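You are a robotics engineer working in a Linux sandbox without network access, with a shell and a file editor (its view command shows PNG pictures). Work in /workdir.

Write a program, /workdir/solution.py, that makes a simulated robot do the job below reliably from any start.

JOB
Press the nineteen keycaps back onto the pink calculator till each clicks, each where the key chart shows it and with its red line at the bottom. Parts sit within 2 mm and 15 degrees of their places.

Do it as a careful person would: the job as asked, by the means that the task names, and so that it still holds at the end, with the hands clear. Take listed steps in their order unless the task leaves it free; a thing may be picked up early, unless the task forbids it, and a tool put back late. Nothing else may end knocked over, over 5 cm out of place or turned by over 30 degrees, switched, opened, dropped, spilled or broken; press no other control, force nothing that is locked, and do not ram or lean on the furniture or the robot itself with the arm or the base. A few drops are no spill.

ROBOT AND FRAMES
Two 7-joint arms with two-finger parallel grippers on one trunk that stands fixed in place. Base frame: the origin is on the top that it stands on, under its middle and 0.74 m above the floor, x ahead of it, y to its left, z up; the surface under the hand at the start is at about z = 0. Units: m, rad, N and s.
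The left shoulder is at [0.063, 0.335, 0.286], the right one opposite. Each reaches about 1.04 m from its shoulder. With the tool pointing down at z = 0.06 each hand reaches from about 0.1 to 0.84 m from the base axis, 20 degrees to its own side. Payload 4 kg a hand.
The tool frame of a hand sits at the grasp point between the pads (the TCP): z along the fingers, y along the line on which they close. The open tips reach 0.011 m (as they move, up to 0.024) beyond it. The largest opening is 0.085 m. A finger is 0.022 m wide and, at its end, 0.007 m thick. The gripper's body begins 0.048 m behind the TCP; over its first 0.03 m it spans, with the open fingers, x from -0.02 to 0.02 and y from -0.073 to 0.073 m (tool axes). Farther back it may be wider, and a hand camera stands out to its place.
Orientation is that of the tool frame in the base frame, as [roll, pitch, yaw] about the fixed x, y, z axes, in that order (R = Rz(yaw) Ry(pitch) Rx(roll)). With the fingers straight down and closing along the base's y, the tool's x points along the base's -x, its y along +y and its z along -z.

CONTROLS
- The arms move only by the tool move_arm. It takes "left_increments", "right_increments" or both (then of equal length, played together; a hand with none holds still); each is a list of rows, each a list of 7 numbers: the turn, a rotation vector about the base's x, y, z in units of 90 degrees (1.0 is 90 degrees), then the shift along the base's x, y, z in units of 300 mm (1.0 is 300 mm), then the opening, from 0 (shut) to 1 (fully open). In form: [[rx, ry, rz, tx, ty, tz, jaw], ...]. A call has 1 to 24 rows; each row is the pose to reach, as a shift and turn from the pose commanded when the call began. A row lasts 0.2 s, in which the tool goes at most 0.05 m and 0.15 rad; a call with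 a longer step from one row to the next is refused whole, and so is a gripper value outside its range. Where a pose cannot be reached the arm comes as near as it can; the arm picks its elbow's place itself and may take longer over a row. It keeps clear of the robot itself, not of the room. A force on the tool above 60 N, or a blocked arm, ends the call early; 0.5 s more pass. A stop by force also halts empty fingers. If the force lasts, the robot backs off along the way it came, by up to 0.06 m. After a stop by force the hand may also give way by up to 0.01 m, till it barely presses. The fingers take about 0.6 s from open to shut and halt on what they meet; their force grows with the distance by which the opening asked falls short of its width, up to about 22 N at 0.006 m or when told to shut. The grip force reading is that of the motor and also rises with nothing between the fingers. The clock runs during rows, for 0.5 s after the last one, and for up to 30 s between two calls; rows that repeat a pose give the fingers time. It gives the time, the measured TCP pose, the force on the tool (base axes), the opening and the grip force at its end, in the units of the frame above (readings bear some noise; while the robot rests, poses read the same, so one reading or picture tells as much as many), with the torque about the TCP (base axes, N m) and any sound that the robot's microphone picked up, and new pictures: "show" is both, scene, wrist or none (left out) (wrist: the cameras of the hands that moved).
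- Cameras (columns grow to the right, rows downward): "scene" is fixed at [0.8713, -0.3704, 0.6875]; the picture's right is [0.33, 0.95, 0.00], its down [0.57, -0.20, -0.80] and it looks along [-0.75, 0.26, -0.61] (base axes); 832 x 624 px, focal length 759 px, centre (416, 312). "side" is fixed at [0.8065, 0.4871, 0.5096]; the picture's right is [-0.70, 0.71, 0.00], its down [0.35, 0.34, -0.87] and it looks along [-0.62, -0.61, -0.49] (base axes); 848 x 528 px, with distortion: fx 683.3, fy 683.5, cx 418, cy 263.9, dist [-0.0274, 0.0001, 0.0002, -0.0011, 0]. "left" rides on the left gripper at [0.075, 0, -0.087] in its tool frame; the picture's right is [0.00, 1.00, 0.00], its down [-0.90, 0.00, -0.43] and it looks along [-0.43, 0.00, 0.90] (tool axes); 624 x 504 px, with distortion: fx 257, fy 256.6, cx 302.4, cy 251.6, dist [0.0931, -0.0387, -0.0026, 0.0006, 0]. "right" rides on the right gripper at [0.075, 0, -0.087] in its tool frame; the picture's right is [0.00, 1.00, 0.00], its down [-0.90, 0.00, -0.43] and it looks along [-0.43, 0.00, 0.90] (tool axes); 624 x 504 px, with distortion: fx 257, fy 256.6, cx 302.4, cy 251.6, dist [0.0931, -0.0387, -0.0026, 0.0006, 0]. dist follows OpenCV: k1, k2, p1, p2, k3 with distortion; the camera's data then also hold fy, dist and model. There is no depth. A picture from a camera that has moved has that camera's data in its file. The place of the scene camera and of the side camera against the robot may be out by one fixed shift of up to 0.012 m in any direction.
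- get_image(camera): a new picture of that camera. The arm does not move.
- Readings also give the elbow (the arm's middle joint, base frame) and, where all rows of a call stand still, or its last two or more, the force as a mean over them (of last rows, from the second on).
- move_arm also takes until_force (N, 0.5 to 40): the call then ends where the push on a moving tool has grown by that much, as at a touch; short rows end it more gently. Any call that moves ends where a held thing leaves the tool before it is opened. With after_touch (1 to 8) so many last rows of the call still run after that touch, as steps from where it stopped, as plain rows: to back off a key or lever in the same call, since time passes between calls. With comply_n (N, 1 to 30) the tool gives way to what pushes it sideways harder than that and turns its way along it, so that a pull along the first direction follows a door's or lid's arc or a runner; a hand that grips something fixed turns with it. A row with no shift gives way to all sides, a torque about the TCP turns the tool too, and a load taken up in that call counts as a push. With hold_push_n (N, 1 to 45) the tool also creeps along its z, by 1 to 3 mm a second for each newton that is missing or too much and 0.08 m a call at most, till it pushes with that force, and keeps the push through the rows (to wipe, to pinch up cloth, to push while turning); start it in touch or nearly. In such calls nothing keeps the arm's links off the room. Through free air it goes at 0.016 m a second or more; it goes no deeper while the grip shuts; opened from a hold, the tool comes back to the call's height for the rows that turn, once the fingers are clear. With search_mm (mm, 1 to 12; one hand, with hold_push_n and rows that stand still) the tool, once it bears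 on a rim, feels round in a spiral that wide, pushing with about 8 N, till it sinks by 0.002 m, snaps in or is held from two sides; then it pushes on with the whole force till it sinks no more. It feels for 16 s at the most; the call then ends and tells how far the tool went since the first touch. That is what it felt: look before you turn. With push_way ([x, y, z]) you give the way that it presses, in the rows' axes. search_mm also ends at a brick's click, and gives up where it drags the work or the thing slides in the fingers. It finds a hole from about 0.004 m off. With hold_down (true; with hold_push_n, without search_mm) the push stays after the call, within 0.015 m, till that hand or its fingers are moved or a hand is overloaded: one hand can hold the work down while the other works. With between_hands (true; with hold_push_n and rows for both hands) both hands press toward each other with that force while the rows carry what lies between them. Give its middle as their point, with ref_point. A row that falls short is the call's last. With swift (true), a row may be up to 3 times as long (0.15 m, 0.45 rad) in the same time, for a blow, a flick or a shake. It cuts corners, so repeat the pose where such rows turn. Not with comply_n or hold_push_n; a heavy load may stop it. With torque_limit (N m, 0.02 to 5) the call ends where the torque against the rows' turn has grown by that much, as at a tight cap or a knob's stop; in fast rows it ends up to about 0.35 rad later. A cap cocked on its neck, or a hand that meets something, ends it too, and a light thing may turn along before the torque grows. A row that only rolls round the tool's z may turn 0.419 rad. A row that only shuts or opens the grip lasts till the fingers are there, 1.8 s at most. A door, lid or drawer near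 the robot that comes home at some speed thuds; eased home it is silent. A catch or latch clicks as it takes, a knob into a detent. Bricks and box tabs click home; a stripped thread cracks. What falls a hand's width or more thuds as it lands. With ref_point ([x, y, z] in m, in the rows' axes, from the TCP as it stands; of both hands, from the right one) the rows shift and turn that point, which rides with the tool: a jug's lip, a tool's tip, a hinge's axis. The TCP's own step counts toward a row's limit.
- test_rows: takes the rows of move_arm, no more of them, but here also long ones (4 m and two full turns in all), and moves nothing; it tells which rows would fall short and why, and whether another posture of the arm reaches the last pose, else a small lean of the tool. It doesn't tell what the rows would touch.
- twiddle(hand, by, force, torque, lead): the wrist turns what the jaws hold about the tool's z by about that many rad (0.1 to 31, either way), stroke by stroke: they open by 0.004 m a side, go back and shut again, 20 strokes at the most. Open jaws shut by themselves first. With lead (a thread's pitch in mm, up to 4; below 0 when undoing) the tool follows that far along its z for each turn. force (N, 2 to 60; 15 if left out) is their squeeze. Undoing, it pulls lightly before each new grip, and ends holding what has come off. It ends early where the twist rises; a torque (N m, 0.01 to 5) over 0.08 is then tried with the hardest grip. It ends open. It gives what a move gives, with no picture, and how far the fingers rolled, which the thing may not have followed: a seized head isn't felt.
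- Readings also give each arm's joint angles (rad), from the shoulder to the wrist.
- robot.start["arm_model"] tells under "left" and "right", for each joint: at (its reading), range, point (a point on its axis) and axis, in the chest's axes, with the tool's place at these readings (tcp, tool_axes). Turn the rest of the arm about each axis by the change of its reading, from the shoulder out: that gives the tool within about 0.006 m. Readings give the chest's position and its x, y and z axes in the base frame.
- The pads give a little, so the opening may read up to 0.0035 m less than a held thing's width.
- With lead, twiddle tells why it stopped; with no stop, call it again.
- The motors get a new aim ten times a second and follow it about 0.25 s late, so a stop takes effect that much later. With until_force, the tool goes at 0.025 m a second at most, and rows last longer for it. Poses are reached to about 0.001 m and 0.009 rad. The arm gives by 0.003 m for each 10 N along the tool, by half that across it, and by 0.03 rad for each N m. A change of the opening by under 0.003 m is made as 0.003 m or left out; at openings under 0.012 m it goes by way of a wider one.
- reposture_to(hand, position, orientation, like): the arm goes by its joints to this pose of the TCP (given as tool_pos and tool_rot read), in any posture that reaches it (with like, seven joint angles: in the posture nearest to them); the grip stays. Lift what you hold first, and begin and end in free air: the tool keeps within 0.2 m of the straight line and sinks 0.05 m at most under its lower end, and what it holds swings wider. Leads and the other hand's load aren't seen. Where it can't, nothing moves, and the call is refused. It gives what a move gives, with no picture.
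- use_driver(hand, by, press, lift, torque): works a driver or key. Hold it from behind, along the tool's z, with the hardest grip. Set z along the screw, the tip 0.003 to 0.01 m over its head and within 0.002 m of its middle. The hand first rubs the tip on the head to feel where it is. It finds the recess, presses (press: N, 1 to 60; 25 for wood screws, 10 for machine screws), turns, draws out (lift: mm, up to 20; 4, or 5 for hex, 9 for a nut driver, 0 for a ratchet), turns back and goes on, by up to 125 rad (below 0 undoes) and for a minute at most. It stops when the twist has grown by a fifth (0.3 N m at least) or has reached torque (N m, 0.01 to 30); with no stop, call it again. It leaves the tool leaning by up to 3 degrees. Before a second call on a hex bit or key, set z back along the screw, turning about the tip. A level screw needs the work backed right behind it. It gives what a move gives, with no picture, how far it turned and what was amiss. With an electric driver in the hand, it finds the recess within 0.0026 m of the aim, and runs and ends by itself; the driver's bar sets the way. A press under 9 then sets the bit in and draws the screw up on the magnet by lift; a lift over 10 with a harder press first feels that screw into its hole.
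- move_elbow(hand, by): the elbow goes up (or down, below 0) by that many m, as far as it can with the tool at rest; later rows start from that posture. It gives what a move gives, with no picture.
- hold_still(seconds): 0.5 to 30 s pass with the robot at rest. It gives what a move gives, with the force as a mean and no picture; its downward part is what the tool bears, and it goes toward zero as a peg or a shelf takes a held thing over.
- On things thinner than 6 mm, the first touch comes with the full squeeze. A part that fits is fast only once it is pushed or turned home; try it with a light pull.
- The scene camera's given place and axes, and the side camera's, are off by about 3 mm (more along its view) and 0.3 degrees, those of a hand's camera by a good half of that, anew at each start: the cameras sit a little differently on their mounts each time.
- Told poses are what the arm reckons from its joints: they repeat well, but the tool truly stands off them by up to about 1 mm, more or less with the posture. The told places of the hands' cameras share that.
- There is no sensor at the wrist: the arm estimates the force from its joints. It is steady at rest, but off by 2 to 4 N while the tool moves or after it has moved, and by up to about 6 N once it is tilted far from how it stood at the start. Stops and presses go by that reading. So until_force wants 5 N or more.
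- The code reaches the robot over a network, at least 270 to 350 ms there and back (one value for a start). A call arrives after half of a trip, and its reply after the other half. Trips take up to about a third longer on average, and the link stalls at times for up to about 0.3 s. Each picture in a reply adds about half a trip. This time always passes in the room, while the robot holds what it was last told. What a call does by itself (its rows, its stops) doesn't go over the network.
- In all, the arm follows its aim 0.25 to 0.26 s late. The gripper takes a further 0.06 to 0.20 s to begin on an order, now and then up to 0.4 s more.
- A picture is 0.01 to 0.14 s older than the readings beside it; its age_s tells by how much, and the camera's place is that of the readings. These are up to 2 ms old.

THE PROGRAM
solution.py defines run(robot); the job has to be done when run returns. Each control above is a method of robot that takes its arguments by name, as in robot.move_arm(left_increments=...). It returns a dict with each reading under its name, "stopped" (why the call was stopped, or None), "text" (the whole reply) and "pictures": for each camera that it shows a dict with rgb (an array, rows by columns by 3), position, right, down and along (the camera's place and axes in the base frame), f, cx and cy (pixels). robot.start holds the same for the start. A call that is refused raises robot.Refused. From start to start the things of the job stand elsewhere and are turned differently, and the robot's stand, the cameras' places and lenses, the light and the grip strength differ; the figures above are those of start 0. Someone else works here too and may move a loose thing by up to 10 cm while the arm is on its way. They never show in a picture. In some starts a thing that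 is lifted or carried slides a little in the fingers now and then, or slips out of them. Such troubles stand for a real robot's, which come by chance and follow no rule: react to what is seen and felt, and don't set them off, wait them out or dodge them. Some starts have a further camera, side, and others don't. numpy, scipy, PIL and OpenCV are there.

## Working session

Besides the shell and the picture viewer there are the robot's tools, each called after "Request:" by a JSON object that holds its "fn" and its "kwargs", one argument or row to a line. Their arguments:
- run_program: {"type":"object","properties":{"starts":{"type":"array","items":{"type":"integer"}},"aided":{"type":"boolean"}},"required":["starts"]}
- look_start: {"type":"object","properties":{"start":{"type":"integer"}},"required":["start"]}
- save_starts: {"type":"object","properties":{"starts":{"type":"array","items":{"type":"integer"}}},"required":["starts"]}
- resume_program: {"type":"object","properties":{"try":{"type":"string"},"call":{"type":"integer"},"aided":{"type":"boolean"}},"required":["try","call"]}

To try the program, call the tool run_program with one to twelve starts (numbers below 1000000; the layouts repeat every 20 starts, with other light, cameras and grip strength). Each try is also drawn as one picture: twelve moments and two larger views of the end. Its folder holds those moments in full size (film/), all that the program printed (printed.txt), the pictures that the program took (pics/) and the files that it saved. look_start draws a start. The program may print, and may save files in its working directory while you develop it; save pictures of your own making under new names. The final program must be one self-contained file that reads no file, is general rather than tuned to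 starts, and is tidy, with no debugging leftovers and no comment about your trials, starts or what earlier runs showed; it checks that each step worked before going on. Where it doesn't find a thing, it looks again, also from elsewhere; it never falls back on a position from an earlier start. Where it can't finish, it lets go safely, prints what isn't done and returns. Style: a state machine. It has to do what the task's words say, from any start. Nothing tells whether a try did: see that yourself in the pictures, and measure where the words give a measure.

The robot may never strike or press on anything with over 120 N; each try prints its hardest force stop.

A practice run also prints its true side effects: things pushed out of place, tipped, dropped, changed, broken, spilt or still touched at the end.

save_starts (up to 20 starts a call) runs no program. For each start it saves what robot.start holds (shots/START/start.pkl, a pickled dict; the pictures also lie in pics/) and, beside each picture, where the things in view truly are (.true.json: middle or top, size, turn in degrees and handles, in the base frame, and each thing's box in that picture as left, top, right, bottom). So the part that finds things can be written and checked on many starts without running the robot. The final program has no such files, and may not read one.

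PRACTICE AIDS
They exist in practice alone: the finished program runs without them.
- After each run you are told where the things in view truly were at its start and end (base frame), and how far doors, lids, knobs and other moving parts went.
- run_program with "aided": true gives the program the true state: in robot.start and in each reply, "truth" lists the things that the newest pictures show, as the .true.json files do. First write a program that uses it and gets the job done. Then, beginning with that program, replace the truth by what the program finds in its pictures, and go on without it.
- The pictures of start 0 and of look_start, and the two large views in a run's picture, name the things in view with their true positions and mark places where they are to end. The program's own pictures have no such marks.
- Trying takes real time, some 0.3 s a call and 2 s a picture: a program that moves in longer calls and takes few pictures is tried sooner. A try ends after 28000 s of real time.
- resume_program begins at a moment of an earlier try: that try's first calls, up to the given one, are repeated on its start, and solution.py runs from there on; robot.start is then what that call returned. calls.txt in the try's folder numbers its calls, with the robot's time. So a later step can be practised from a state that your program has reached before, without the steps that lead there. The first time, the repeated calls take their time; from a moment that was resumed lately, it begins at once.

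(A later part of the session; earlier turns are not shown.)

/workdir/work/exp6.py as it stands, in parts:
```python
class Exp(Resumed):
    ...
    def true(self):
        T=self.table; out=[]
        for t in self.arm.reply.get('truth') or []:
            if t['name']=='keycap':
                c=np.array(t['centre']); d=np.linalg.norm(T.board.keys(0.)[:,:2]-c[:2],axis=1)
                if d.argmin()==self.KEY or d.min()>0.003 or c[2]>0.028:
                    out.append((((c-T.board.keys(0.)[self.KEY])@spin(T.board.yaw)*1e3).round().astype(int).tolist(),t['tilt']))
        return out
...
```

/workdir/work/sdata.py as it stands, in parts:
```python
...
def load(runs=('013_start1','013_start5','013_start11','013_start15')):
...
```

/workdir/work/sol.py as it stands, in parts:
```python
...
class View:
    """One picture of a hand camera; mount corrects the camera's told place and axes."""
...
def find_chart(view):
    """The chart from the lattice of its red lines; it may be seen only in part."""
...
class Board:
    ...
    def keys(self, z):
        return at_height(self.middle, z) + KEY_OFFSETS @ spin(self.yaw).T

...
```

```bash
cd /workdir; sed -n 1,420p src/70_job.py
```

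```text
# ---------------------------------------------------------------------------------------------
# The job, as a state machine: each state is a method that returns the next one
# ---------------------------------------------------------------------------------------------

LOOKOUTS = [np.array([x, y, 0.0]) for x, ys in ((0.30, (-0.2, -0.4, 0.0, 0.2, 0.4)), (0.16, (0.15, -0.15, -0.42, 0.46)),
                                                (0.46, (0.4, 0.2, 0.0, -0.2, -0.4))) for y in ys]
MAX_TRIES, MAX_CHOICES = 12, 250


class Job:
    def __init__(self, robot):
        self.robot = robot
        self.arms = [Arm(robot, name) for name in ("right", "left")]
        self.arm = self.arms[0]         # the arm at work
        self.table = Table(self.arms)
        self.overview = []              # the pictures of the first look round
        self.parked, self.calibrated = set(), set()
        self.grip = None
        self.origin = None              # the pose at which the held cap was taken
        self.suspects = []              # places where a cap may have gone astray
        self.cleared = []               # such places that were examined in this round of the search
        self.lookouts = []              # where the search is yet to look
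        self.right = None               # the keys that the last check showed as the chart has them
        self.tries = Counter()
        self.random = np.random.default_rng(0)

    def run(self):
        state = self.get_ready
        while state:
            DEBUG(self, state.__name__)
            try:
                state = state()
            except Dropped:
                state = self.dropped
            except self.robot.Refused as refusal:
                print("The robot refused a move:", refusal)
                state = self.resume if self.table.board and self.count("refused") < 5 else None
        self.finish()

    def count(self, what):
        self.tries[what] += 1
        return self.tries[what]

    # Moving and looking -----------------------------------------------------------------------

    def park(self, arm):
        for outwards in (0.6, 0.3, 0.0):
            poses = route(self.table, arm, arm.rest(outwards))
            if arm.can_play(poses) and arm.play(poses):
                self.parked.add(arm)
                return
        self.unwind(arm)

    def unwind(self, arm):
        """Parks an arm by its joints, which undoes a cramped posture."""
        if arm.pose.tip[2] < 0.29:
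            arm.move(arm.pose.at(0.3))
        if arm.pose.tip[2] > 0.21 and any(arm.reposture(arm.rest(outwards)) for outwards in (0.6, 0.0)):
            self.parked.add(arm)

    def resume(self):
        return self.set_down if self.arm.holding else self.choose

    def travel(self, arm, goal, onward=None):
        """Takes a hand to a pose and a picture there, provided that it can go onward from it."""
        for other in self.arms:
            if other is not arm and other not in self.parked:
                self.park(other)
        if not arm.holding:
            arm.jaw = PICK_JAW
        poses = route(self.table, arm, goal)
        if not arm.can_play(poses + ([onward] if onward else [])):
            DEBUG(self, "barred", arm.name, goal.tip.round(3), round(arm.polar(goal)[3], 2), goal.lean)
            arm.barred.append(onward or goal)
            return False
        self.arm = arm
        self.parked.discard(arm)
        arrived = arm.play(poses, look=True)
        arm.settle()
        return arrived

    def ranked(self, options):
        """The choices of (cost, arm, choice), the cheapest first."""
        return [choice for _, _, choice in sorted(options, key=lambda option: option[0] + 1.5 * (option[1] is not self.arm))]

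    def look_at(self, target, height, arms=None, unlike=(), past=0.055):
        """A picture of the target from about this height and from another side than the given yaws, or None."""
        arms = arms or ([self.arm] if self.arm.holding else self.arms)
        options = self.ranked((cost, arm, (arm, pose)) for arm in arms
                              for cost, pose in viewpoints(self.table, arm, target, height, past)
                              if all(abs(wrap(pose.yaw - yaw)) > 1.4 for yaw in unlike))
        for arm, pose in islice((option for option in options if option[0].reaches(option[1])), 8):
            if self.travel(arm, pose):
                return arm.view
        return None

    def look_round(self, target, height, arms=None, past=0.055):
        """Pictures of the target from up to three sides, all by one hand."""
        yaws = []
        while len(yaws) < 3 and (view := self.look_at(target, height, [self.arm] if yaws else arms, yaws, past)):
            yaws.append(self.arm.pose.yaw)
            yield view

    def note(self, view):
        sighting = self.table.note_board(view)
        self.table.note_caps(view)
        return sighting

    # Getting to know the table ----------------------------------------------------------------

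    def get_ready(self):
        for arm in self.arms:
            self.unwind(arm)
        return self.survey

    def survey(self):
        """Maps what stands on the table, from three pictures a small step apart at each station."""
        right, left = self.arms
        for arm, y, yaw in ((right, -0.35, 0.55), (left, -0.02, 0.0), (left, 0.30, 0.55)):
            station, views = Pose(np.array([0.42, y, SURVEY_Z]), yaw), []
            for step in ([0, 0, 0], [0, 0.04, 0], [-0.04, 0, 0]):
                if self.travel(arm, station.shifted(step)):
                    views.append(arm.view)
            if len(views) > 1:
                self.table.standing = np.vstack([self.table.standing, find_standing(views)])
            self.overview += views[::2]
        return self.read_chart

    def read_chart(self):
        glimpses = [chart.origin for chart in map(find_chart, self.overview) if chart]
        targets = glimpses[:2] + LOOKOUTS
        for _ in range(2 * len(LOOKOUTS)):
            if not targets:
                break
            view = self.look_at(targets.pop(0), 0.17)
            chart = view and find_chart(view)
            if chart and chart.whole and (chart.detail > 850 or self.tries["chart"] > 1):
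                self.table.chart = chart
                self.overview.append(view)
                return self.find_keyboard
            if chart and (count := self.count("chart")) <= 6:
                targets.insert(0, chart.origin + 0.01 * (count - 1) * heading(2.4 * count))
        print("The key chart was not found.")
        return None

    def find_keyboard(self):
        first = self.table.board is None
        hints = [hint for hint in map(find_pink, self.overview) if hint is not None] if first else []
        rounds = ([] if first else [self.table.board.middle]) + LOOKOUTS
        sighting = None
        while not sighting and (hints or rounds):
            if hints:
                view = self.look_at(hints.pop(0), 0.1)
                sighting = view and self.table.note_board(view)
            elif (view := self.look_at(rounds.pop(0), 0.2)) and (hint := find_pink(view)) is not None:
                hints = [hint, hint + [-0.03, 0.0, 0.0]]
        if not sighting:
            print("The calculator was not found.")
            self.tries["choose"] = MAX_CHOICES
            return self.set_down if self.arm.holding else None
        for view in (self.overview if first else []) + [self.arm.view]:
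            self.table.note_caps(view)
        return self.carry if self.arm.holding else self.choose

    def calibrate(self):
        """Finds how the working hand's camera sits, from three sides of the keyboard."""
        arm = self.grip.arm
        seen = [(view, sighting) for view in self.look_round(self.table.board.middle, 0.08, [arm])
                if (sighting := self.note(view))]
        mount = calibrate(*zip(*seen)) if len(seen) > 1 else None
        DEBUG(self, "mount", len(seen), None if mount is None else (mount * 1e3).round(1))
        if mount is not None:
            arm.mount = mount
        if mount is not None or self.count(arm) > 2:
            self.calibrated.add(arm)
        return self.choose if seen else self.find_keyboard

    def search(self):
        """Looks over the table again for caps that are missing."""
        if not self.lookouts:
            rounds = self.count("search")
            if rounds > 3:
                return None
            for arm in self.arms:
                arm.barred = []
                if rounds > 1:
                    self.park(arm)
                    self.unwind(arm)
            self.suspects += [stray.middle for stray in self.table.strays]
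            self.cleared, self.table.strays = [], []
            self.lookouts = [self.table.board.middle] + [place + 0.04 * (rounds - 1) * heading(2.4 * rounds) for place in LOOKOUTS]
        if view := self.look_at(self.lookouts.pop(0), 0.12):
            self.note(view)
            self.suspect(self.table.strays_in([view]))
        return self.choose

    # One cap ----------------------------------------------------------------------------------

    def best_grip(self, wanted):
        """The best grip for any of these caps and keys; chance has a say for those that gave trouble."""
        wanted = [(cap, key) for cap, key in wanted if accessible(self.table, self.arms, key)]
        for last, grips in product((False, True), (direct_grips, relay_grips)):
            ranked = self.ranked((cost + 0.4 * max(self.tries[key] - 1, 0) * self.random.random(), arm, grip)
                                 for cap, key in wanted if boxed_in(key) == last
                                 for arm in self.arms for cost, grip in grips(self.table, arm, cap, key))
            if ranked:
                return ranked[0]
        return None

    def choose(self):
        """Decides what to do next."""
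        table = self.table
        if self.count("choose") > MAX_CHOICES:
            return None
        if len(table.mounted) == KEYS:
            return self.inspect
        if self.suspects:
            return self.examine
        rescues = self.ranked((cost + self.tries[kind] * (1 + 0.5 * self.random.random()), arm, grip)
                              for kind, grips in (("rescue", relay_grips), ("drag", drags)) if self.tries[kind] < MAX_TRIES
                              for stray in table.strays for arm in self.arms for cost, grip in grips(table, arm, stray))
        if rescues:
            self.grip = rescues[0]
            return self.rescue if self.grip.drag is None else self.drag
        self.grip = self.best_grip([(cap, key) for cap, key in table.wanted() if self.tries[key] < MAX_TRIES])
        if self.grip is None:
            return self.search
        return self.approach if self.grip.arm in self.calibrated else self.calibrate

    def approach(self):
        """Goes over the cap and makes sure that it is still there, and which one it is."""
        grip = self.grip
        if not self.travel(grip.arm, lifted(grip.pose), grip.pose):
            return self.choose
        self.table.forget(grip.cap)
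        self.note(grip.arm.view)
        self.grip = self.best_grip([(cap, key) for cap, key in self.table.wanted() if gap(cap.place, grip.cap.place) < 0.014])
        if self.grip is None or self.grip.arm is not grip.arm or (grip.release and not self.grip.release):
            self.count(grip.key)
            return self.choose
        alike = abs(wrap(self.grip.pose.yaw - grip.pose.yaw)) < 0.6 and abs(self.grip.pose.lean - grip.pose.lean) < 0.3
        return self.pick if alike or self.travel(grip.arm, lifted(self.grip.pose), self.grip.pose) else self.choose

    def grasp(self, thinnest):
        """Goes down round the cap and shuts the fingers; tells whether they hold it."""
        arm, grip = self.arm, self.grip
        arm.move(lifted(grip.pose, grip.cruise), jaw=grip.jaw)
        arm.move(grip.pose, until_force=14)
        DEBUG(self, "down", ((arm.pose.tip - grip.pose.tip) * 1e3).round(1))
        if np.linalg.norm(arm.pose.tip - grip.pose.tip) < 0.003:
            arm.move(arm.pose, jaw=0.0, look=bool(grip.release))
            DEBUG(self, "shut", round(arm.opening * 1e3, 1))
            arm.holding, arm.clicked = thinnest < arm.opening < 2 * CAP_RADIUS + 0.004, False
        self.table.forget(grip.cap)
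        self.grip, self.origin = replace(grip, pose=arm.pose), arm.pose
        if not arm.holding:
            arm.move(arm.pose, jaw=grip.jaw)
            arm.move(lifted(grip.pose, grip.cruise))
            self.suspects.append(grip.cap.middle)
        return arm.holding

    def pick(self):
        """Grips the cap, notes how it sits in the fingers and lifts it."""
        self.count(self.grip.key)
        if not self.grasp(2 * CAP_RADIUS - 0.003):
            return self.choose
        cap, pose = self.grip.cap, self.grip.pose
        centred = cap.place - (cap.place - pose.tip) @ pose.axes[:, 1] * pose.axes[:, 1]
        self.grip = replace(self.grip, cap=replace(cap, place=centred))
        fit = self.grip.release and self.regard_held_cap(self.arm.view, 0.003)
        self.arm.move(lifted(pose))
        return self.carry if fit else self.set_down

    def carry(self):
        """Brings the cap over its stem, or as near it as leaves the keyboard in view."""
        table, goal = self.table, self.grip.on_stem(self.table.board)
        DEBUG(self, "fit", workable(self.arm, goal), workable(self.arm, goal, 0.5), round(1e3 * clearance(goal.shifted(0.0015 * UP), table.over_keys(), RELEASE_JAW - 0.002), 1))
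        if (self.count(("carry", self.grip.key)) % 5 == 0 or not workable(self.arm, goal, 0.5)
                or clearance(goal.shifted(0.0015 * UP), table.over_keys(), RELEASE_JAW - 0.002) <= 0):
            return self.set_down
        towards_camera = goal.axes[:, 0]
        hover = goal.at(CRUISE_Z).shifted(min((table.board.middle - goal.tip) @ towards_camera + 0.005, 0.0) * towards_camera)
        if not (self.arm.reaches(hover) and clearance(hover, table.tall()) > 0.004):
            hover = goal.at(CRUISE_Z)
        return self.line_up if self.travel(self.arm, hover, goal) else self.set_down

    def regard_held_cap(self, view, play=0.001):
        """Takes in where the picture shows the cap in the fingers; tells whether it has not slid there."""
        grip, pose = self.grip, self.arm.pose
        place = pose.tip + pose.axes @ grip.pose.axes.T @ (grip.cap.place - grip.pose.tip)
        yaw = grip.cap.yaw + pose.yaw - grip.pose.yaw
        caps = find_caps(view, self.table.chart, place[2], place, 0.004) + [self.table.chart.read(view, place, yaw)]
        cap = max((cap for cap in caps if gap(cap.place, place) < 0.005), key=lambda cap: cap.fit, default=None)
        DEBUG(self, "held", cap and cap.key, cap and round(cap.fit, 2), cap and ((cap.place - place) @ pose.axes * 1e3).round(1)[:2],
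              cap and round(np.degrees(wrap(cap.yaw - yaw)), 1))
        if cap is None or not cap.could_be(grip.key) or gap(cap.place, place) > play:
            return False
        self.grip = replace(grip, cap=cap, pose=pose)
        return True

    def line_up(self):
        """Measures the held cap against the keyboard in one picture."""
        view, planned = self.arm.view, self.grip.on_stem(self.table.board)
        if not self.regard_held_cap(view):
            return self.set_down
        if not self.note(view) and self.count(("unseen", self.grip.key)) % 2:
            return self.find_keyboard
        goal = self.grip.on_stem(self.table.board)
        if gap(goal.tip, planned.tip) > 0.008 or abs(wrap(goal.yaw - planned.yaw)) > 0.15:
            return self.carry
        return self.lower

    def lower(self):
        """Sets the cap on its stem, and lets go once a picture shows it there or it has clicked."""
        arm, table = self.arm, self.table
        height = CRUISE_Z
        for tolerance in (0.001, 0.0012, 0.0015):
            goal = self.grip.on_stem(table.board)
            arm.move(arm.pose.at(height), goal.at(height), goal.at(CRUISE_Z - 0.010))
            arrived = arm.move(goal, look=True) and arm.pose.tip[2] < goal.tip[2] + 0.0012
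            table.note_board(arm.view)
            miss, height = np.inf, CRUISE_Z - 0.010
            if arrived and self.regard_held_cap(arm.view) and abs(wrap(self.grip.cap.yaw - table.board.yaw)) < 0.08:
                miss = gap(self.grip.cap.place, table.board.keys(0.0)[self.grip.key])
            DEBUG(self, "miss", round(miss * 1e3, 1))
            if miss < tolerance or arm.clicked:
                arm.holding = False
                arm.move(goal, jaw=RELEASE_JAW)
                arm.move(goal.at(CRUISE_Z), look=True)
                return self.check_seat
            if miss > 0.005:
                break
        arm.move(arm.pose.at(CRUISE_Z))
        if arrived or self.count(("blocked", self.grip.key)) % 2:
            return self.carry
        self.suspects.append(goal.tip)
        return self.set_down

    def check_seat(self):
        """Makes sure that the cap rests on its stem before it is pressed."""
        table, key, view = self.table, self.grip.key, self.arm.view
        table.note_board(view)
        place = table.board.keys(RESTING_Z)[key]
        caps = find_caps(view, table.chart, RESTING_Z, place, 0.002) + [table.chart.read(view, place, table.board.yaw)]
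        DEBUG(self, "rests", [(round(c.fit, 2), round(gap(c.place, place) * 1e3, 1), round(np.degrees(wrap(c.yaw - table.board.yaw)))) for c in caps])
        if any(table.board.bears(cap, key) for cap in caps):
            return self.press
        self.suspects.append(place)
        return self.examine

    def press(self):
        """Presses the cap home with shut fingers, harder each time till it clicks."""
        arm, key = self.arm, self.grip.key
        above = Pose(self.table.board.keys(SEATED_Z + 0.008)[key], arm.pose.yaw)
        arm.move(above.at(CRUISE_Z), jaw=0.0)
        arm.move(above)
        for depth in (0.005, 0.008, 0.011):
            arm.move(above.at(SEATED_Z), above.at(SEATED_Z - depth))
            DEBUG(self, "press", depth, arm.clicked)
            level = abs(arm.pose.tip[2] - SEATED_Z) < 0.0025
            if arm.clicked or not level:
                break
        home = level and (arm.clicked or self.tries["press", key] > 0 and arm.pose.tip[2] < SEATED_Z)
        arm.move(above.at(CRUISE_Z))
        if not home:
            self.count(("press", key))
            self.suspects.append(above.tip)
            return self.examine
        self.table.mounted.add(key)
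        self.tries["search"] = self.tries["rescue"] = self.tries["drag"] = 0
        self.lookouts = []
        return self.choose

    def set_down(self):
        """Puts the held cap on a bare spot, to be gripped anew; failing all spots, back where it was."""
        arm, grip, table = self.arm, self.grip, self.table
        for pose in rightings(table, grip) if grip.key is None else stopovers(table, self.arms, grip):
            if workable(arm, pose) and self.travel(arm, lifted(pose, grip.cruise), pose):
                self.note(arm.view)
                if clearance(pose, table.obstacles()) > 0.002:
                    break
        else:
            pose = self.origin
            self.travel(arm, lifted(pose, grip.cruise))
        arm.move(pose.shifted(0.0003 * UP), until_force=6)
        arm.holding = False
        arm.move(arm.pose, jaw=arm.opening + 0.005)
        arm.play([arm.pose] * 4)
        arm.move(lifted(pose), look=True)
        self.note(arm.view)
        if all(gap(cap.place, pose.tip) > 0.025 for cap in table.loose):
            self.suspects.insert(0, pose.tip)
        return self.choose

    # Caps that have gone astray ---------------------------------------------------------------

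    def dropped(self):
        """Gets clear, and notes where to look for the cap."""
        arm, board = self.arm, self.table.board
        place = arm.pose.tip
        arm.move(arm.pose.at(max(place[2], 0.075)))
        self.suspects[:0] = [place] + [board.middle] * int(board.covers(place, 0.06) and gap(place, board.middle) > 0.04)
        return self.examine

    def suspect(self, strays):
        for stray in strays:
            known = self.suspects + self.cleared + [other.middle for other in self.table.strays]
            if surveyed(stray.middle) and all(gap(stray.middle, place) > 0.025 for place in known):
                self.suspects.append(stray.middle)

    def examine(self):
        """Looks at a suspected place from three sides, unless all caps turn out to be in order."""
        table, place, views = self.table, at_height(self.suspects.pop(0), CAP_HEIGHT), []
        table.strays = [stray for stray in table.strays if gap(stray.middle, place) > 0.02]
        for view in self.look_round(place, 0.075, past=0.025):
            views.append(view)
            sighting = self.note(view)
            for key, cap in sighting.caps.items() if sighting else ():
                if key not in table.mounted and table.board.bears(cap, key) and self.tries["press", key] < 2:
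                    return self.reach_key(cap, key)
```

```bash
cd /workdir; sed -n 420,510p src/70_job.py; cat src/50_table.py
```

```text
                    return self.reach_key(cap, key)
            if table.complete():
                self.suspects = []
                return self.choose
        found = [stray for stray in table.strays_in(views) if stray.likeness > 0.42] if views else []
        DEBUG(self, "strays", len(views), [((s.middle * 1e3).round().tolist(), s.normal.round(2).tolist(), round(s.likeness, 2)) for s in found])
        self.cleared.append(place)
        table.strays = ([stray for stray in table.strays if gap(stray.middle, place) > 0.05]
                        + [stray for stray in found if gap(stray.middle, place) <= 0.05])
        self.suspect([stray for stray in found if gap(stray.middle, place) > 0.05])
        if table.complete():
            self.suspects = []
        return self.choose

    def reach_key(self, cap, key):
        """Goes over a cap that was found on its own stem."""
        table = self.table
        table.strays = [stray for stray in table.strays if gap(stray.middle, cap.place) > 0.01]
        poses = [(arm, Pose(table.board.keys(SEATED_Z)[key], yaw)) for arm in self.arms for yaw in YAWS]
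        for arm, pose in self.ranked((effort(arm, pose), arm, (arm, pose)) for arm, pose in poses if clearance(pose, table.tall()) > 0):
            if workable(arm, pose) and self.travel(arm, pose.at(CRUISE_Z), pose):
                self.grip, arm.clicked = Grip(arm, cap, key, pose), False
                return self.check_seat if self.count(("seat", key)) < 3 else self.press
        return self.choose

    def rescue(self):
        """Picks up a cap that does not lie face up on the table."""
        grip = self.grip
        if not self.travel(grip.arm, lifted(grip.pose, grip.cruise), grip.pose):
            return self.choose
        self.count("rescue")
        if not self.grasp(CAP_HEIGHT - 0.003):
            return self.choose
        rise = 0.012 * self.table.board.covers(grip.cap.middle)
        self.arm.move(grip.pose.shifted(rise * UP), lifted(grip.pose.shifted(rise * UP), grip.cruise))
        return self.set_down

    def drag(self):
        """Draws a cap that has sunk among the keys up onto a stem, where it can be gripped."""
        arm, start = self.grip.arm, self.grip.pose
        if not self.travel(arm, start.at(CRUISE_Z), start):
            return self.choose
        self.count("drag")
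        arm.move(start.at(CRUISE_Z), jaw=0.0)
        if arm.move(start):
            arm.play([start.shifted(share * self.grip.drag) for share in np.linspace(0.2, 1.0, 5)])
        arm.move(arm.pose.at(CRUISE_Z))
        self.table.forget(self.grip.cap)
        self.suspects.insert(0, arm.pose.tip)
        return self.examine

    # The end ----------------------------------------------------------------------------------

    def inspect(self):
        """Checks each key against the chart."""
        table, self.right = self.table, set()
        for view in self.look_round(table.board.middle, 0.08):
            if sighting := self.note(view):
                self.right |= {key for key, cap in sighting.caps.items() if table.board.bears(cap, key)}
                DEBUG(self, "final", [(k, c.key, round(gap(c.place, table.board.keys(0.0)[k]) * 1e3, 1), round(np.degrees(wrap(c.yaw - table.board.yaw)))) for k, c in sighting.caps.items()])
            if len(self.right) == KEYS:
                break
        return self.choose if len(table.mounted) < KEYS else None

    def finish(self):
        """Lets go, takes the hands clear and reports."""
        try:
            if self.arm.holding:
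                self.set_down()
        except (Dropped, self.robot.Refused):
            print("The cap in the hand could not be put back as planned.")
        for arm in self.arms:
            if arm not in self.parked:
                self.park(arm)
        for key in range(KEYS):
            name = f"row {key // COLS + 1}, key {key % COLS + 1}"
            if key not in self.table.mounted:
                print(f"Not done: {name}.")
            elif self.right is not None and key not in self.right:
                print(f"Pressed home, but not seen to match the chart: {name}.")
        if self.right is not None and len(self.right) == KEYS:
            print("All caps have clicked home and match the chart.")


def run(robot):
    Job(robot).run()
# ---------------------------------------------------------------------------------------------
# What is known of the table, and the room that a hand needs on it
# ---------------------------------------------------------------------------------------------

PICK_JAW, RELEASE_JAW = 0.030, 0.026
PAD_HALF_WIDTH = 0.011

# A cap that is home: its rim with some play, and its whole shell for fingers that reach down beside it.
CAP_RIM = np.array(ring(SEATED_Z * UP, CAP_RADIUS + 0.0012))
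CAP_SHELL = np.vstack([ring((SEATED_Z - down) * UP, share * CAP_RADIUS, round(32 * share))
                       for share, down in ((0.25, 0), (0.5, 0), (0.75, 0), (1, 0), (1, 0.003), (1, 0.006))])


def marked(points, margin):
    """Obstacles are rows of x, y, z and the distance to keep from that point."""
    points = np.reshape(points, (-1, 3))
    return np.c_[points, np.full(len(points), margin)]


def patch(origin, along, across, step):
    """Points on a rectangle, given by a corner and its two sides."""
    a, b = (np.linspace(0, 1, int(np.linalg.norm(side) / step) + 2) for side in (along, across))
    return origin + a[:, None, None] * along + b[None, :, None] * across


def robot_body(arms):
    """The feet of the arms, and the mast between them with its bracket."""
    feet = [ring(at_height(arm.shoulder, z), 0.047) for arm in arms for z in (0.03, 0.1, 0.2, 0.3)]
    mast = [ring(np.array([x, 0.0, z]), radius) for x, z, radius in (
        (0.0, 0.04, 0.048), (0.0, 0.1, 0.04), (-0.02, 0.15, 0.018), (-0.04, 0.2, 0.018), (-0.07, 0.3, 0.018))]
    bracket = patch(np.array([0.01, -0.026, 0.1]), np.array([0.06, 0, 0]), np.array([0, 0.052, 0]), 0.015)
    return np.vstack([marked(feet, 0.015), marked(mast, 0.004), marked(bracket, -0.0002)])


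def beyond_hand(pose, obstacles, jaw):
    """For each part of the hand and each obstacle: how far this lies behind it, before it, beside it and under it."""
    half = jaw / 2
    rear, front, side, foot = np.array([                 # towards the camera, sideways, above the tips
        (-0.011, 0.011, half + 0.0075, 0.0),             # pads
        (-0.014, 0.014, half + 0.016, 0.020),            # fingers
        (-0.020, 0.020, half + 0.034, 0.037),
        (-0.020, 0.020, 0.068, 0.060),
        (-0.040, 0.040, 0.045, 0.085),                   # body
        (0.000, 0.100, 0.025, 0.088),                    # camera
        (-0.048, 0.098, 0.048, 0.150)]).T[:, :, None]    # wrist
    x, y, z = ((obstacles[:, :3] - pose.tip) @ pose.axes).T
    return rear - x, x - front, np.abs(y) - side, foot + z


def clearance(pose, obstacles, jaw=PICK_JAW):
    """The room to spare round the hand at this pose, and on its way there along the fingers."""
    behind, before, beside, under = beyond_hand(pose, obstacles, jaw)
    outside = np.maximum([np.maximum(behind, before), beside, under], 0.0)
    return float((np.linalg.norm(outside, axis=0).min(0) - obstacles[:, 3]).min(initial=1.0))


def plunges(pose, obstacles, jaw, asides):
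    """How far, up to 0.01, the hand can advance along its fingers after each of these shifts towards its camera."""
    behind, before, beside, under = beyond_hand(pose, obstacles, jaw)
    near = np.maximum.reduce([behind + asides.min(), before - asides.max(), beside, under - 0.01]) < obstacles[:, 3]
    margin = obstacles[np.nonzero(near)[1], 3]
    off = np.hypot(np.maximum(behind[near] + asides[:, None], before[near] - asides[:, None]).clip(0), beside[near].clip(0))
    return np.where(off < margin, under[near] - np.sqrt(np.abs(margin ** 2 - off ** 2)), 0.01).min(1, initial=0.01)


def in_sight(pose, target, obstacles):
    """Whether nothing tall stands between the hand's camera and the target."""
    line = pose.tip + pose.axes @ CAMERA - target
    offsets = obstacles[obstacles[:, 2] > 0.045, :3] - target
    feet = (offsets @ line / (line @ line)).clip(0, 1)[:, None] * line
    return np.linalg.norm(offsets - feet, axis=1).min(initial=1.0) > 0.016


class Table:
    """What the pictures have shown so far."""

    def __init__(self, arms):
        self.chart = None
        self.board = None
        self.mounted = set()        # keys whose cap is home
        self.loose = []             # caps that lie face up on the table
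        self.strays = []            # caps that lie in some other way
        self.spots = []             # places where caps have lain, so where the table is bare and level
        self.standing = np.zeros((0, 3))
        self.robot = robot_body(arms)

    def tall(self, but=None):
        """The obstacles that a travelling hand may meet."""
        parts = [self.robot, marked(self.standing, 0.007), marked(self.standing * [1, 1, 0.4], 0.003),
                 marked([stray.middle for stray in self.strays if stray is not but], CAP_RADIUS + 0.003)]
        if self.chart:
            up, left, _ = self.chart.axes
            corner = self.chart.origin - 0.056 * up - 0.080 * left
            parts.append(marked(patch(corner, 0.146 * up, 0.160 * left, 0.008), 0.004))
        return np.vstack(parts)

    def over_keys(self, but=None):
        """The obstacles for a hand that sets a cap on its stem, or reaches for one that lies among the keys."""
        shape = CAP_SHELL if but is not None and self.board.covers(but.middle) else CAP_RIM
        return np.vstack([self.tall(but), marked(self.board.keys(0.0)[list(self.mounted), None] + shape, 0.0002)])

    def obstacles(self, but=None):
        """All obstacles but one cap."""
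        along, across = spin(self.board.yaw).T[:2]
        corner = self.board.middle - BOARD_SIDE * across + HOUSING_Z * UP
        deck = patch(corner + BOARD_FRONT * along, (DISPLAY_FRONT - BOARD_FRONT) * along, 2 * BOARD_SIDE * across, 0.008)
        display = patch(corner + DISPLAY_FRONT * along, (BOARD_BACK - DISPLAY_FRONT) * along + (DISPLAY_Z - HOUSING_Z) * UP,
                        2 * BOARD_SIDE * across, 0.008)
        caps = [at_height(cap.place, CAP_RADIUS) for cap in self.loose if cap is not but]
        return np.vstack([self.over_keys(but), marked(deck, 0.002), marked(display, 0.002),
                          marked(self.board.keys(STEM_Z), 0.003), marked(caps, CAP_RADIUS + 0.0015)])

    def note_board(self, view):
        sighting = find_board(view, self.chart, self.board)
        if sighting:
            if self.board is None:
                self.mounted = {key for key, cap in sighting.caps.items() if sighting.board.bears(cap, key)}
            self.board = sighting.board
            self.mounted -= set(sighting.stems)
            margin = np.where(self.standing[:, 2] < DISPLAY_Z + 0.015, 0.015, -0.005)
            self.standing = self.standing[~self.board.covers(self.standing, margin)]
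        return sighting

    def lying(self, view):
        """The caps that the view shows face up on the table."""
        return [cap for cap in find_caps(view, self.chart, CAP_HEIGHT)
                if abs(rim_height(view, cap.place) - CAP_HEIGHT) < 0.06 * view.position[2]
                and not self.board.covers(view.on_level(view.pixels(cap.place), SEATED_Z)[0], -0.008)]

    def seated(self, view):
        """The caps that the view shows plainly where they were pressed home."""
        return [cap for cap in find_caps(view, self.chart, SEATED_Z)
                if cap.key in self.mounted and cap.fit > 0.88 and self.board.bears(cap, cap.key)]

    def strays_in(self, views):
        """The caps in the views that neither lie face up on the table nor are home."""
        caps = sorted((cap for view in views for cap in self.lying(view) + self.seated(view)), key=lambda cap: -cap.detail)
        faces = [cap.place for i, cap in enumerate(caps) if all(gap(cap.place, other.place) > 0.01 for other in caps[:i])]
        return [stray for stray in find_strays([Clues(view, self.board, faces) for view in views], self.board, self.mounted)
                if stray.normal[2] < 0.85 or all(np.linalg.norm(stray.middle - cap.middle) > 0.007 for cap in self.loose)]

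    def note_caps(self, view):
        for cap in self.lying(view):
            itself = (np.linalg.norm(self.standing[:, :2] - cap.place[:2], axis=1) < 0.026) & (self.standing[:, 2] < 0.04)
            self.standing = self.standing[~itself]
            there = [old for old in self.loose if gap(old.place, cap.place) < 0.014]
            if there and there[0].detail > 1.15 * cap.detail and gap(there[0].place, cap.place) < 0.006:
                continue
            self.loose = [old for old in self.loose if gap(old.place, cap.place) >= 0.014
                          and not (old.key == cap.key and old.sure and cap.sure)] + [cap]
            if all(gap(spot, cap.place) > 0.015 for spot in self.spots):
                self.spots.append(at_height(cap.place, 0.0))

    def forget(self, cap):
        self.loose = [other for other in self.loose if other is not cap]
        self.strays = [other for other in self.strays if other is not cap]

    def complete(self):
        """Whether each cap is known to be somewhere."""
        return len({cap.key for cap in self.loose if cap.sure} | self.mounted) + len(self.strays) >= KEYS

    def wanted(self):
        """The loose caps paired with the bare keys that they are most like."""
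        keys = [key for key in range(KEYS) if key not in self.mounted]
        if not self.loose or not keys:
            return []
        caps, columns = linear_sum_assignment([cap.fits[keys] for cap in self.loose], maximize=True)
        pairs = [(self.loose[i], self.loose[i].key if self.loose[i].sure else keys[j]) for i, j in zip(caps, columns)]
        return [(cap, key) for cap, key in pairs if key in keys]
```

```bash
cd /workdir; cat src/40_arms.py; cat work/odd.py; cat work/lib.py; cat work/ed.py
```

```text
# ---------------------------------------------------------------------------------------------
# The arms
# ---------------------------------------------------------------------------------------------

FULL_OPENING = 0.085
TIP_REACH = 0.0243             # the finger tips beyond the TCP, when nearly shut
WRIST_BACK = 0.3338            # the wrist's centre behind the finger tips
WRIST_RANGE = (0.243, 0.730)   # its distance from the shoulder
CAMERA = np.array([0.075, 0.0, -0.111])     # the hand's camera from the finger tips, in tool axes
ELBOW_UP = (0.36, 0.0, 1.3, 0.0, 1.48)      # the five middle joints in the posture that all plans assume
ROW_SHIFT, ROW_TURN, CALL_ROWS = 0.045, 0.14, 20


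@dataclass
class Pose:
    """Fingers down: the point between their tips, their turn, and their lean about the closing line.

    At yaw 0 the camera is on the robot's side; a lean above 0 raises the camera.
    """
    tip: np.ndarray
    yaw: float
    lean: float = 0.0

    @property
    def axes(self):
        c, s = np.cos(self.lean), np.sin(self.lean)
        return spin(self.yaw) @ np.array([[-c, 0, -s], [0, 1, 0], [s, 0, -c]])

    @property
    def tcp(self):
        return self.tip - TIP_REACH * self.axes[:, 2]

    def shifted(self, shift):
        return Pose(self.tip + shift, self.yaw, self.lean)

    def at(self, z):
        return Pose(at_height(self.tip, z), self.yaw, self.lean)


class Dropped(Exception):
    """The held cap has left the fingers."""


class Arm:
    """One arm, moved by absolute poses."""

    def __init__(self, robot, name):
        self.robot, self.name = robot, name
        self.reply = robot.start
        model = robot.start["arm_model"][name]
        self.shoulder = np.array(robot.start["chest position"]) + model["point"][1] @ np.array(robot.start["chest axes"])
        self.side = np.sign(self.shoulder[1])
        self.mount = np.zeros(6)
        self.jaw = self.opening
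        self.aim = self.tool
        self.barred = []            # poses that proved out of reach
        self.holding = False
        self.clicked = False        # whether a click was heard since this was last cleared

    @property
    def tool(self):
        """The measured place and axes of the TCP."""
        return (np.array(self.reply[f"{self.name}_tool_pos"]),
                Rotation.from_euler("xyz", self.reply[f"{self.name}_tool_rot"]).as_matrix())

    @property
    def pose(self):
        place, axes = self.tool
        return Pose(place + TIP_REACH * axes[:, 2], np.arctan2(-axes[0, 1], axes[1, 1]), np.arctan2(axes[2, 0], -axes[2, 2]))

    @property
    def opening(self):
        return self.reply[f"{self.name}_opening"]

    @property
    def view(self):
        return View(self.reply["pictures"][self.name], self.mount)

    def polar(self, pose):
        """A pose as seen from the shoulder: distance, bearing, height, the wrist's twist, lean."""
        x, y, _ = pose.tip - self.shoulder
        bearing = np.arctan2(y, x)
        return np.array([np.hypot(x, y), bearing, pose.tip[2], (pose.yaw - bearing) % (2 * np.pi), pose.lean])

    def reaches(self, pose, reserve=1.0):
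        """Whether the pose is in reach, with this share of the reserve that plans keep."""
        wrist = pose.tip - WRIST_BACK * pose.axes[:, 2] - self.shoulder
        twist = (pose.yaw - np.arctan2(wrist[1], wrist[0])) % (2 * np.pi)
        room = min(np.linalg.norm(wrist) - WRIST_RANGE[0], WRIST_RANGE[1] - np.linalg.norm(wrist), np.hypot(*wrist[:2]) - 0.185)
        return (room > 0.015 * reserve and abs(twist - np.pi) < np.pi - 0.1 - 0.4 * reserve and not any(
                    gap(pose.tip, other.tip) < 0.02 and pose.tip[2] < other.tip[2] + 0.02
                    and abs(wrap(pose.yaw - other.yaw)) < 0.4 and abs(pose.lean - other.lean) < 0.05 for other in self.barred))

    def rest(self, outwards):
        """A pose up and aside, out of the other arm's way."""
        bearing = outwards * self.side
        return Pose(at_height(self.shoulder + 0.42 * heading(bearing), 0.33), bearing + np.clip(self.polar(self.pose)[3], 1.0, 5.2))

    def sweep(self, start, end, fine=1):
        """Poses a row apart along an arc round the shoulder, on which the wrist stays in its range."""
        a, b = self.polar(start), self.polar(end)
        change = b - a
        shift = np.linalg.norm([change[0], change[1] * max(a[0], b[0]), change[2]]) + TIP_REACH * abs(change[4])
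        count = int(fine * max(shift / ROW_SHIFT, np.hypot(change[1] + change[3], change[4]) / ROW_TURN)) + 1
        return [Pose(at_height(self.shoulder + distance * heading(bearing), z), twist + bearing, lean)
                for distance, bearing, z, twist, lean in np.linspace(a, b, count + 1)[1:]]

    def path(self, stops, start=None):
        poses = []
        for stop in stops:
            poses += self.sweep(poses[-1] if poses else start or self.pose, stop)
        return poses

    def rows(self, poses):
        place, axes = self.aim
        rows, last = [], np.zeros(3)
        for pose in poses:
            turn = Rotation.from_matrix(pose.axes @ axes.T).as_rotvec()
            last = min((turn + 2 * np.pi * k * unit(turn) for k in (0, -1, 1)), key=lambda same: np.linalg.norm(same - last))
            rows.append(np.r_[last / (np.pi / 2), (pose.tcp - place) / 0.3, min(self.jaw / FULL_OPENING, 1.0)].tolist())
        first = np.array(rows[0][:6])
        steps = int(max(np.linalg.norm(first[:3]) * np.pi / 2 / ROW_TURN, np.linalg.norm(first[3:]) * 0.3 / ROW_SHIFT) / 1.05) + 1
        lead_in = [[*(first * k / steps).tolist(), rows[0][6]] for k in range(1, min(steps, 4))]
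        return {f"{self.name}_increments": lead_in + rows}

    def can_play(self, poses):
        stride = len(poses) // CALL_ROWS + 1
        return "every row is in reach" in self.robot.test_rows(**self.rows(poses[::-stride][::-1]))["text"]

    def play(self, poses, look=False, **options):
        """Plays poses as rows; tells whether they ran to their end."""
        for first in range(0, len(poses), CALL_ROWS):
            part = poses[first:first + CALL_ROWS]
            if look and first + CALL_ROWS >= len(poses):
                part, options = part + part[-1:], {**options, "show": "wrist"}
            self.reply = self.robot.move_arm(**self.rows(part), **options)
            text = self.reply["text"]
            stopped = self.reply["stopped"] or "out of reach" in text
            self.aim = self.tool if stopped else (part[-1].tcp, part[-1].axes)
            self.clicked |= "snap" in text
            if self.holding and (self.opening < CAP_HEIGHT / 2 or "left the tool" in text):
                self.holding = False
                raise Dropped
            if stopped:
                return False
        return True

    def settle(self):
        """In free air: takes the measured pose for the commanded one where the arm has fallen short of it."""
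        (place, axes), (aim_place, aim_axes) = self.tool, self.aim
        if np.linalg.norm(place - aim_place) > 0.003 or Rotation.from_matrix(axes @ aim_axes.T).magnitude() > 0.03:
            DEBUG(None, "settle", ((place - aim_place) * 1e3).round(1), round(Rotation.from_matrix(axes @ aim_axes.T).magnitude(), 3))
            self.aim = self.tool

    def move(self, *stops, jaw=None, look=False, **options):
        self.jaw = self.jaw if jaw is None else jaw
        return self.play(self.path(stops), look, **options)

    def reposture(self, pose):
        """Goes to a pose by the joints, into the usual posture; tells whether that could be done."""
        _, bearing, _, twist, _ = self.polar(pose)
        try:
            self.reply = self.robot.reposture_to(
                hand=self.name, position=pose.tcp.tolist(), orientation=Rotation.from_matrix(pose.axes).as_euler("xyz").tolist(),
                like=[float(-self.side * bearing), *ELBOW_UP, float(self.side * (np.pi - twist))])
        except self.robot.Refused:
            return False
        self.aim, self.barred = (pose.tcp, pose.axes), []
        DEBUG(None, "reposture", self.name, np.round(self.reply[f"{self.name}_joint angles"], 2), ((self.pose.tip - pose.tip) * 1e3).round(1))
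        self.settle()
        return not self.reply["stopped"]


import sys,re,glob
# prints non-routine lines of debug.txt
NEXT={'get_ready':['survey'],'survey':['read_chart'],'read_chart':['find_keyboard'],'find_keyboard':['choose'],'calibrate':['choose'],'choose':['approach','calibrate','inspect'],'approach':['pick'],'pick':['carry'],'carry':['line_up'],'line_up':['lower'],'lower':['check_seat'],'check_seat':['press'],'press':['choose']}
def odd(path,maxn=60):
    prev=None;out=[];last=None
    for l in open(path):
        if ' - test' in l or ' barred ' in l: continue
        l=l.rstrip(); w=l.split(); tag=w[2]
        show=False
        if w[3]=='|':
            if prev and tag not in NEXT.get(prev,[]): show=True; l=l.replace(tag,prev+'>'+tag,1)
            if prev in('search',) or tag=='search': show=prev=='choose' and last!='search'; 
            if prev=='set_down' and tag=='choose': show=False
            if tag!='choose': last=tag
            prev=tag
        elif tag=='held' and 'None' in l: show=True
        elif tag=='rests':
            T=eval(l.split('rests')[1].split('|')[0]); show=not T or T[0][0]<0.88 or T[0][1]>1.0 or abs(T[0][2])>6
        elif tag=='held':
            m=re.match(r'.*held (\S+) (\S+) \[\s*(\S+)\s+(\S+)\s*\] (\S+)',l); f,x,y,a=map(float,m.groups()[1:])
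            show=f<0.85 or max(abs(x),abs(y))>1.25 or abs(a)>5
        elif tag=='miss':
            m=re.findall(r'-?\d+\.\d*',l.split('|')[0].split('miss')[1]); show=not m or max(abs(float(x)) for x in m)>0.89
        elif tag=='down':
            m=re.findall(r'-?\d+\.\d*',l.split('|')[0].split('down')[1]); show=max(abs(float(x)) for x in m)>1.2 or 'stopped' in l
        elif tag=='shut': show=not 19<float(w[3])<21
        elif tag=='fit': show='False' in l or float(w[5])<=0
        elif tag=='press': show='0.005 True' not in l
        elif tag=='mount': show='mount 3 [' not in l
        elif tag=='final':
            T=eval(l.split('final')[1].split('|')[0]); l=f"{w[0]} final n={len(T)} wrong={[t for t in T if t[0]!=t[1]]} maxoff={max(t[2] for t in T)} maxturn={max(abs(t[3]) for t in T)}"; show=True
        else: show=True
        if show or 'SHORT' in l: out.append(re.sub(r' +',' ',re.sub(r'q7 \S+ |ln-?0.0[01] ','',l))[:170])
    print('==',path.split('/')[-2],len(out))
    print('\n'.join(out[:maxn]))
n=int(sys.argv[2]) if len(sys.argv)>2 else 40
for p in sorted(glob.glob(f'/workdir/runs/{sys.argv[1]}*/debug.txt')): odd(p,n)
import glob,pickle,numpy as np,cv2,sys,time
def load_src():
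    return ''.join(open(f).read() for f in sorted(glob.glob('/workdir/src/*.py')))
open('/workdir/work/sol.py','w').write(load_src())
sys.path.insert(0,'/workdir/work')
from sol import *
def pics(run):
    log=pickle.load(open(f'/workdir/runs/{run}/log.pkl','rb'))
    return [p for r in log for k,p in (r.get('pictures') or {}).items() if k in('left','right')]
NAMES='ON 7 8 9 / C 4 5 6 x % 1 2 3 - 00 0 . = +'.split()
import json,os
from PIL import Image
def shot(path):
    path=path if path.startswith('/') else '/workdir/runs/'+path
    path=path.removesuffix('.png')
    p=json.load(open(path+'.json')); p['rgb']=np.array(Image.open(path+'.png').convert('RGB')); return p
def shots(run):
    return [(os.path.basename(f)[:-4],shot(f)) for f in sorted(glob.glob(f'/workdir/runs/{run}/pics/*.png')) if f.endswith(('left.png','right.png')) and not os.path.basename(f).startswith('000')]
def chart_of(run):
    best=None
    for n,p in shots(run)[:20]:
        c=find_chart(View(p))
        if c and c.whole and (best is None or c.detail>best.detail): best=c
    return best
def at_time(run,t):
    """picture name nearest to robot time t"""
    import re
    calls=[(int(l.split()[0]),float(l.split()[1])) for l in open(f'/workdir/runs/{run}/calls.txt')]
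    return min(calls,key=lambda c:abs(c[1]-t))[0]
def tip_of(v):
    R=np.array([[0,1,0],[-0.9026,0,-0.4305],[-0.4305,0,0.9026]])
    ax=v.axes.T@R
    return v.position+ax@np.array([-0.075,0,0.087+0.0243]),ax
def pic_at(run,t):
    """the last picture taken at or before robot time t (pictures are numbered by step, calls.txt by call)"""
    calls=[l.split() for l in open(f'/workdir/runs/{run}/calls.txt')]
    return calls
def names(run):
    return [os.path.basename(f)[:-4] for f in sorted(glob.glob(f'/workdir/runs/{run}/pics/*.png'),key=lambda f:int(os.path.basename(f).split('_')[0])) if f.endswith(('left.png','right.png')) and not os.path.basename(f).startswith('000')]
def near_pics(run,xyz,tol=1.0):
    out=[]
    for n in names(run):
        p=json.load(open(f'/workdir/runs/{run}/pics/{n}.json')); p['rgb']=np.zeros((2,2,3))
        if np.linalg.norm(tip_of(View(p))[0]*1e3-xyz)<tol: out.append(n)
    return out
def sheet(run,ns,box=None,scale=1,cols=3,out='/workdir/work/a.png',gain=1.0):
    ims=[]
    for n in ns:
        if isinstance(n,int): n=names(run)[n-1]
        im=cv2.imread(f'/workdir/runs/{run}/pics/{n}.png')
        if box: im=im[box[1]:box[3],box[0]:box[2]]
        im=cv2.resize((im*gain).clip(0,255).astype('u1'),None,fx=scale,fy=scale,interpolation=cv2.INTER_CUBIC)
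        cv2.putText(im,n,(3,14),0,0.5,(0,0,255),1); ims.append(im)
    while len(ims)%cols: ims.append(ims[0]*0)
    cv2.imwrite(out,np.vstack([np.hstack(ims[i:i+cols]) for i in range(0,len(ims),cols)]))
def sub(f,a,b,n=1):
    s=open(f).read(); assert s.count(a)==n,(f,a,s.count(a)); open(f,'w').write(s.replace(a,b))
H,V,B,S,A,T,P,J=('/workdir/src/'+n for n in '10_head.py 20_vision.py 30_board.py 35_stray.py 40_arms.py 50_table.py 60_plan.py 70_job.py'.split())
```

```bash
cd /workdir; ls shots/5; ls shots/5/pics; python3 - <<'E'
import json,glob
d=json.load(open(glob.glob('shots/5/pics/*scene.true.json')[0]))
print(type(d), (list(d.keys()) if isinstance(d,dict) else len(d)))
t=d['things'] if isinstance(d,dict) and 'things' in d else d
for x in (t if isinstance(t,list) else t.items()): print(str(x)[:170])
E
```

```text
pics
start.pkl
000_left.json
000_left.png
000_left.true.json
000_right.json
000_right.png
000_right.true.json
000_scene.json
000_scene.png
000_scene.true.json
000_side.json
000_side.png
000_side.true.json
<class 'dict'> ['time_s', 'things']
{'name': 'desk calculator', 'centre': [0.274, -0.133, 0.018], 'size': [0.148, 0.16, 0.036], 'yaw': -91.0, 'tilt': 0, 'foot_top_z': [0.0, 0.036], 'box': [364, 306, 551, 45
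{'name': 'keycap', 'centre': [0.217, -0.257, 0.006], 'size': [0.02, 0.02, 0.011], 'yaw': -175.0, 'tilt': 0, 'foot_top_z': [0.0, 0.011], 'box': [389, 297, 406, 314]}
{'name': 'keycap', 'centre': [0.296, 0.006, 0.006], 'size': [0.02, 0.02, 0.011], 'yaw': -143.0, 'tilt': 0, 'foot_top_z': [0.0, 0.011], 'box': [551, 433, 571, 455]}
{'name': 'keycap', 'centre': [0.214, 0.048, 0.006], 'size': [0.02, 0.02, 0.011], 'yaw': -115.0, 'tilt': 0, 'foot_top_z': [0.0, 0.011], 'box': [621, 401, 642, 421]}
{'name': 'keycap', 'centre': [0.304, -0.248, 0.006], 'size': [0.02, 0.02, 0.011], 'yaw': -85.0, 'tilt': 0, 'foot_top_z': [0.0, 0.011], 'box': [351, 341, 369, 359]}
{'name': 'keycap', 'centre': [0.222, 0.109, 0.006], 'size': [0.02, 0.02, 0.011], 'yaw': -103.0, 'tilt': 0, 'foot_top_z': [0.0, 0.011], 'box': [672, 431, 694, 452]}
{'name': 'keycap', 'centre': [0.219, 0.005, 0.006], 'size': [0.02, 0.02, 0.011], 'yaw': -168.0, 'tilt': 0, 'foot_top_z': [0.0, 0.011], 'box': [583, 387, 603, 407]}
{'name': 'keycap', 'centre': [0.338, 0.184, 0.006], 'size': [0.02, 0.02, 0.011], 'yaw': -24.0, 'tilt': 0, 'foot_top_z': [0.0, 0.011], 'box': [703, 549, 728, 574]}
{'name': 'keycap', 'centre': [0.348, -0.252, 0.006], 'size': [0.02, 0.02, 0.011], 'yaw': -55.0, 'tilt': 0, 'foot_top_z': [0.0, 0.011], 'box': [325, 362, 344, 381]}
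{'name': 'keycap', 'centre': [0.344, 0.017, 0.006], 'size': [0.02, 0.02, 0.011], 'yaw': -166.0, 'tilt': 0, 'foot_top_z': [0.0, 0.011], 'box': [539, 469, 560, 492]}
{'name': 'keycap', 'centre': [0.33, 0.106, 0.006], 'size': [0.02, 0.02, 0.011], 'yaw': -79.0, 'tilt': 0, 'foot_top_z': [0.0, 0.011], 'box': [628, 502, 651, 526]}
{'name': 'keycap', 'centre': [0.269, 0.052, 0.006], 'size': [0.02, 0.02, 0.011], 'yaw': -61.0, 'tilt': 0, 'foot_top_z': [0.0, 0.011], 'box': [602, 436, 624, 458]}
{'name': 'keycap', 'centre': [0.219, -0.32, 0.006], 'size': [0.02, 0.02, 0.011], 'yaw': -28.0, 'tilt': 0, 'foot_top_z': [0.0, 0.011], 'box': [348, 279, 364, 296]}
{'name': 'keycap', 'centre': [0.213, 0.17, 0.006], 'size': [0.02, 0.02, 0.011], 'yaw': 4.0, 'tilt': 0, 'foot_top_z': [0.0, 0.011], 'box': [732, 452, 755, 474]}
{'name': 'keycap', 'centre': [0.336, -0.405, 0.006], 'size': [0.02, 0.02, 0.011], 'yaw': 99.0, 'tilt': 0, 'foot_top_z': [0.0, 0.011], 'box': [232, 305, 250, 323]}
{'name': 'keycap', 'centre': [0.258, -0.246, 0.006], 'size': [0.02, 0.02, 0.011], 'yaw': 7.0, 'tilt': 0, 'foot_top_z': [0.0, 0.011], 'box': [377, 319, 394, 337]}
```

```bash
cd /workdir; python3 - <<'E'
import json,glob,numpy as np
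for s in range(20):
    T={}
    caps=[]
    for f in glob.glob(f'shots/{s}/pics/*.true.json'):
        for x in json.load(open(f))['things']:
            if x['name']=='keycap': caps.append(tuple(x['centre'][:2]))
            else: T[x['name']]=x
    caps=np.array(list(set(caps)))
    if s==0: print({k:v['centre'] for k,v in T.items()})
    ch=[v for k,v in T.items() if 'chart' in k]
    print(s,T['desk calculator']['centre'][:2],ch[0]['centre'][:2] if ch else None,len(caps),caps.min(0),caps.max(0),[(k[:10],v['centre'][:2]) for k,v in T.items() if 'bag' in k or 'cup' in k or 'quartz' in k])
E
```

```text
{'desk calculator': [0.254, -0.029, 0.018]}
0 [0.254, -0.029] None 15 [ 0.213 -0.25 ] [0.349 0.305] []
1 [0.23, 0.03] None 15 [ 0.155 -0.216] [0.316 0.345] []
2 [0.196, 0.021] None 15 [ 0.157 -0.219] [0.314 0.375] []
3 [0.23, 0.03] None 15 [ 0.172 -0.195] [0.306 0.405] []
4 [0.213, 0.029] None 15 [ 0.16  -0.221] [0.329 0.357] []
5 [0.274, -0.133] None 15 [ 0.213 -0.405] [0.348 0.184] []
6 [0.28, -0.02] None 15 [ 0.208 -0.263] [0.379 0.305] []
7 [0.211, 0.017] None 15 [ 0.158 -0.219] [0.319 0.356] []
8 [0.231, -0.02] None 15 [ 0.155 -0.281] [0.275 0.29 ] []
9 [0.222, 0.02] None 15 [ 0.155 -0.212] [0.325 0.325] []
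10 [0.22, 0.032] None 15 [ 0.155 -0.215] [0.323 0.319] []
11 [0.23, 0.03] None 15 [ 0.158 -0.221] [0.32  0.367] []
12 [0.281, -0.031] None 15 [ 0.208 -0.284] [0.388 0.279] []
13 [0.266, 0.038] None 15 [ 0.215 -0.209] [0.361 0.309] []
14 [0.225, 0.025] None 15 [ 0.158 -0.233] [0.325 0.342] []
15 [0.28, -0.02] None 15 [ 0.206 -0.291] [0.374 0.348] []
16 [0.263, -0.008] None 15 [ 0.21  -0.286] [0.384 0.254] []
17 [0.223, 0.031] None 15 [ 0.165 -0.216] [0.303 0.417] []
18 [0.273, 0.017] None 15 [ 0.207 -0.214] [0.375 0.364] []
19 [0.207, 0.027] None 15 [ 0.158 -0.194] [0.301 0.338] []
```

```bash
cd /workdir/work; cat > t50.py <<'E'
from lib import *
for s in range(20):
    st=pickle.load(open(f'/workdir/shots/{s}/start.pkl','rb'))
    out=[]
    for cam in ('right','left'):
        c=find_chart(View(st['pictures'][cam]))
        out.append(c and (c.origin.round(3).tolist(),c.whole))
    print(s,out)
E
python3 t50.py; python3 - <<'E'
import cv2,numpy as np
a=[cv2.imread(f'/workdir/shots/{s}/pics/000_scene.png') for s in (5,3)]
a=[cv2.resize(i,(832,624)) for i in a]
cv2.imwrite('/workdir/work/a.png',np.hstack(a))
E
```

```text
0 [([0.273, -0.382, 0.025], True), None]
1 [None, None]
2 [None, None]
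3 [None, None]
4 [None, None]
5 [None, None]
6 [([0.257, -0.39, 0.025], True), None]
7 [([0.231, -0.343, 0.031], False), None]
8 [None, None]
9 [None, None]
10 [None, None]
11 [None, None]
12 [None, ([0.218, -0.344, 0.024], False)]
13 [([0.296, -0.339, 0.022], False), None]
14 [None, None]
15 [([0.235, -0.392, 0.034], False), None]
16 [None, None]
17 [None, None]
18 [None, None]
19 [None, None]
```

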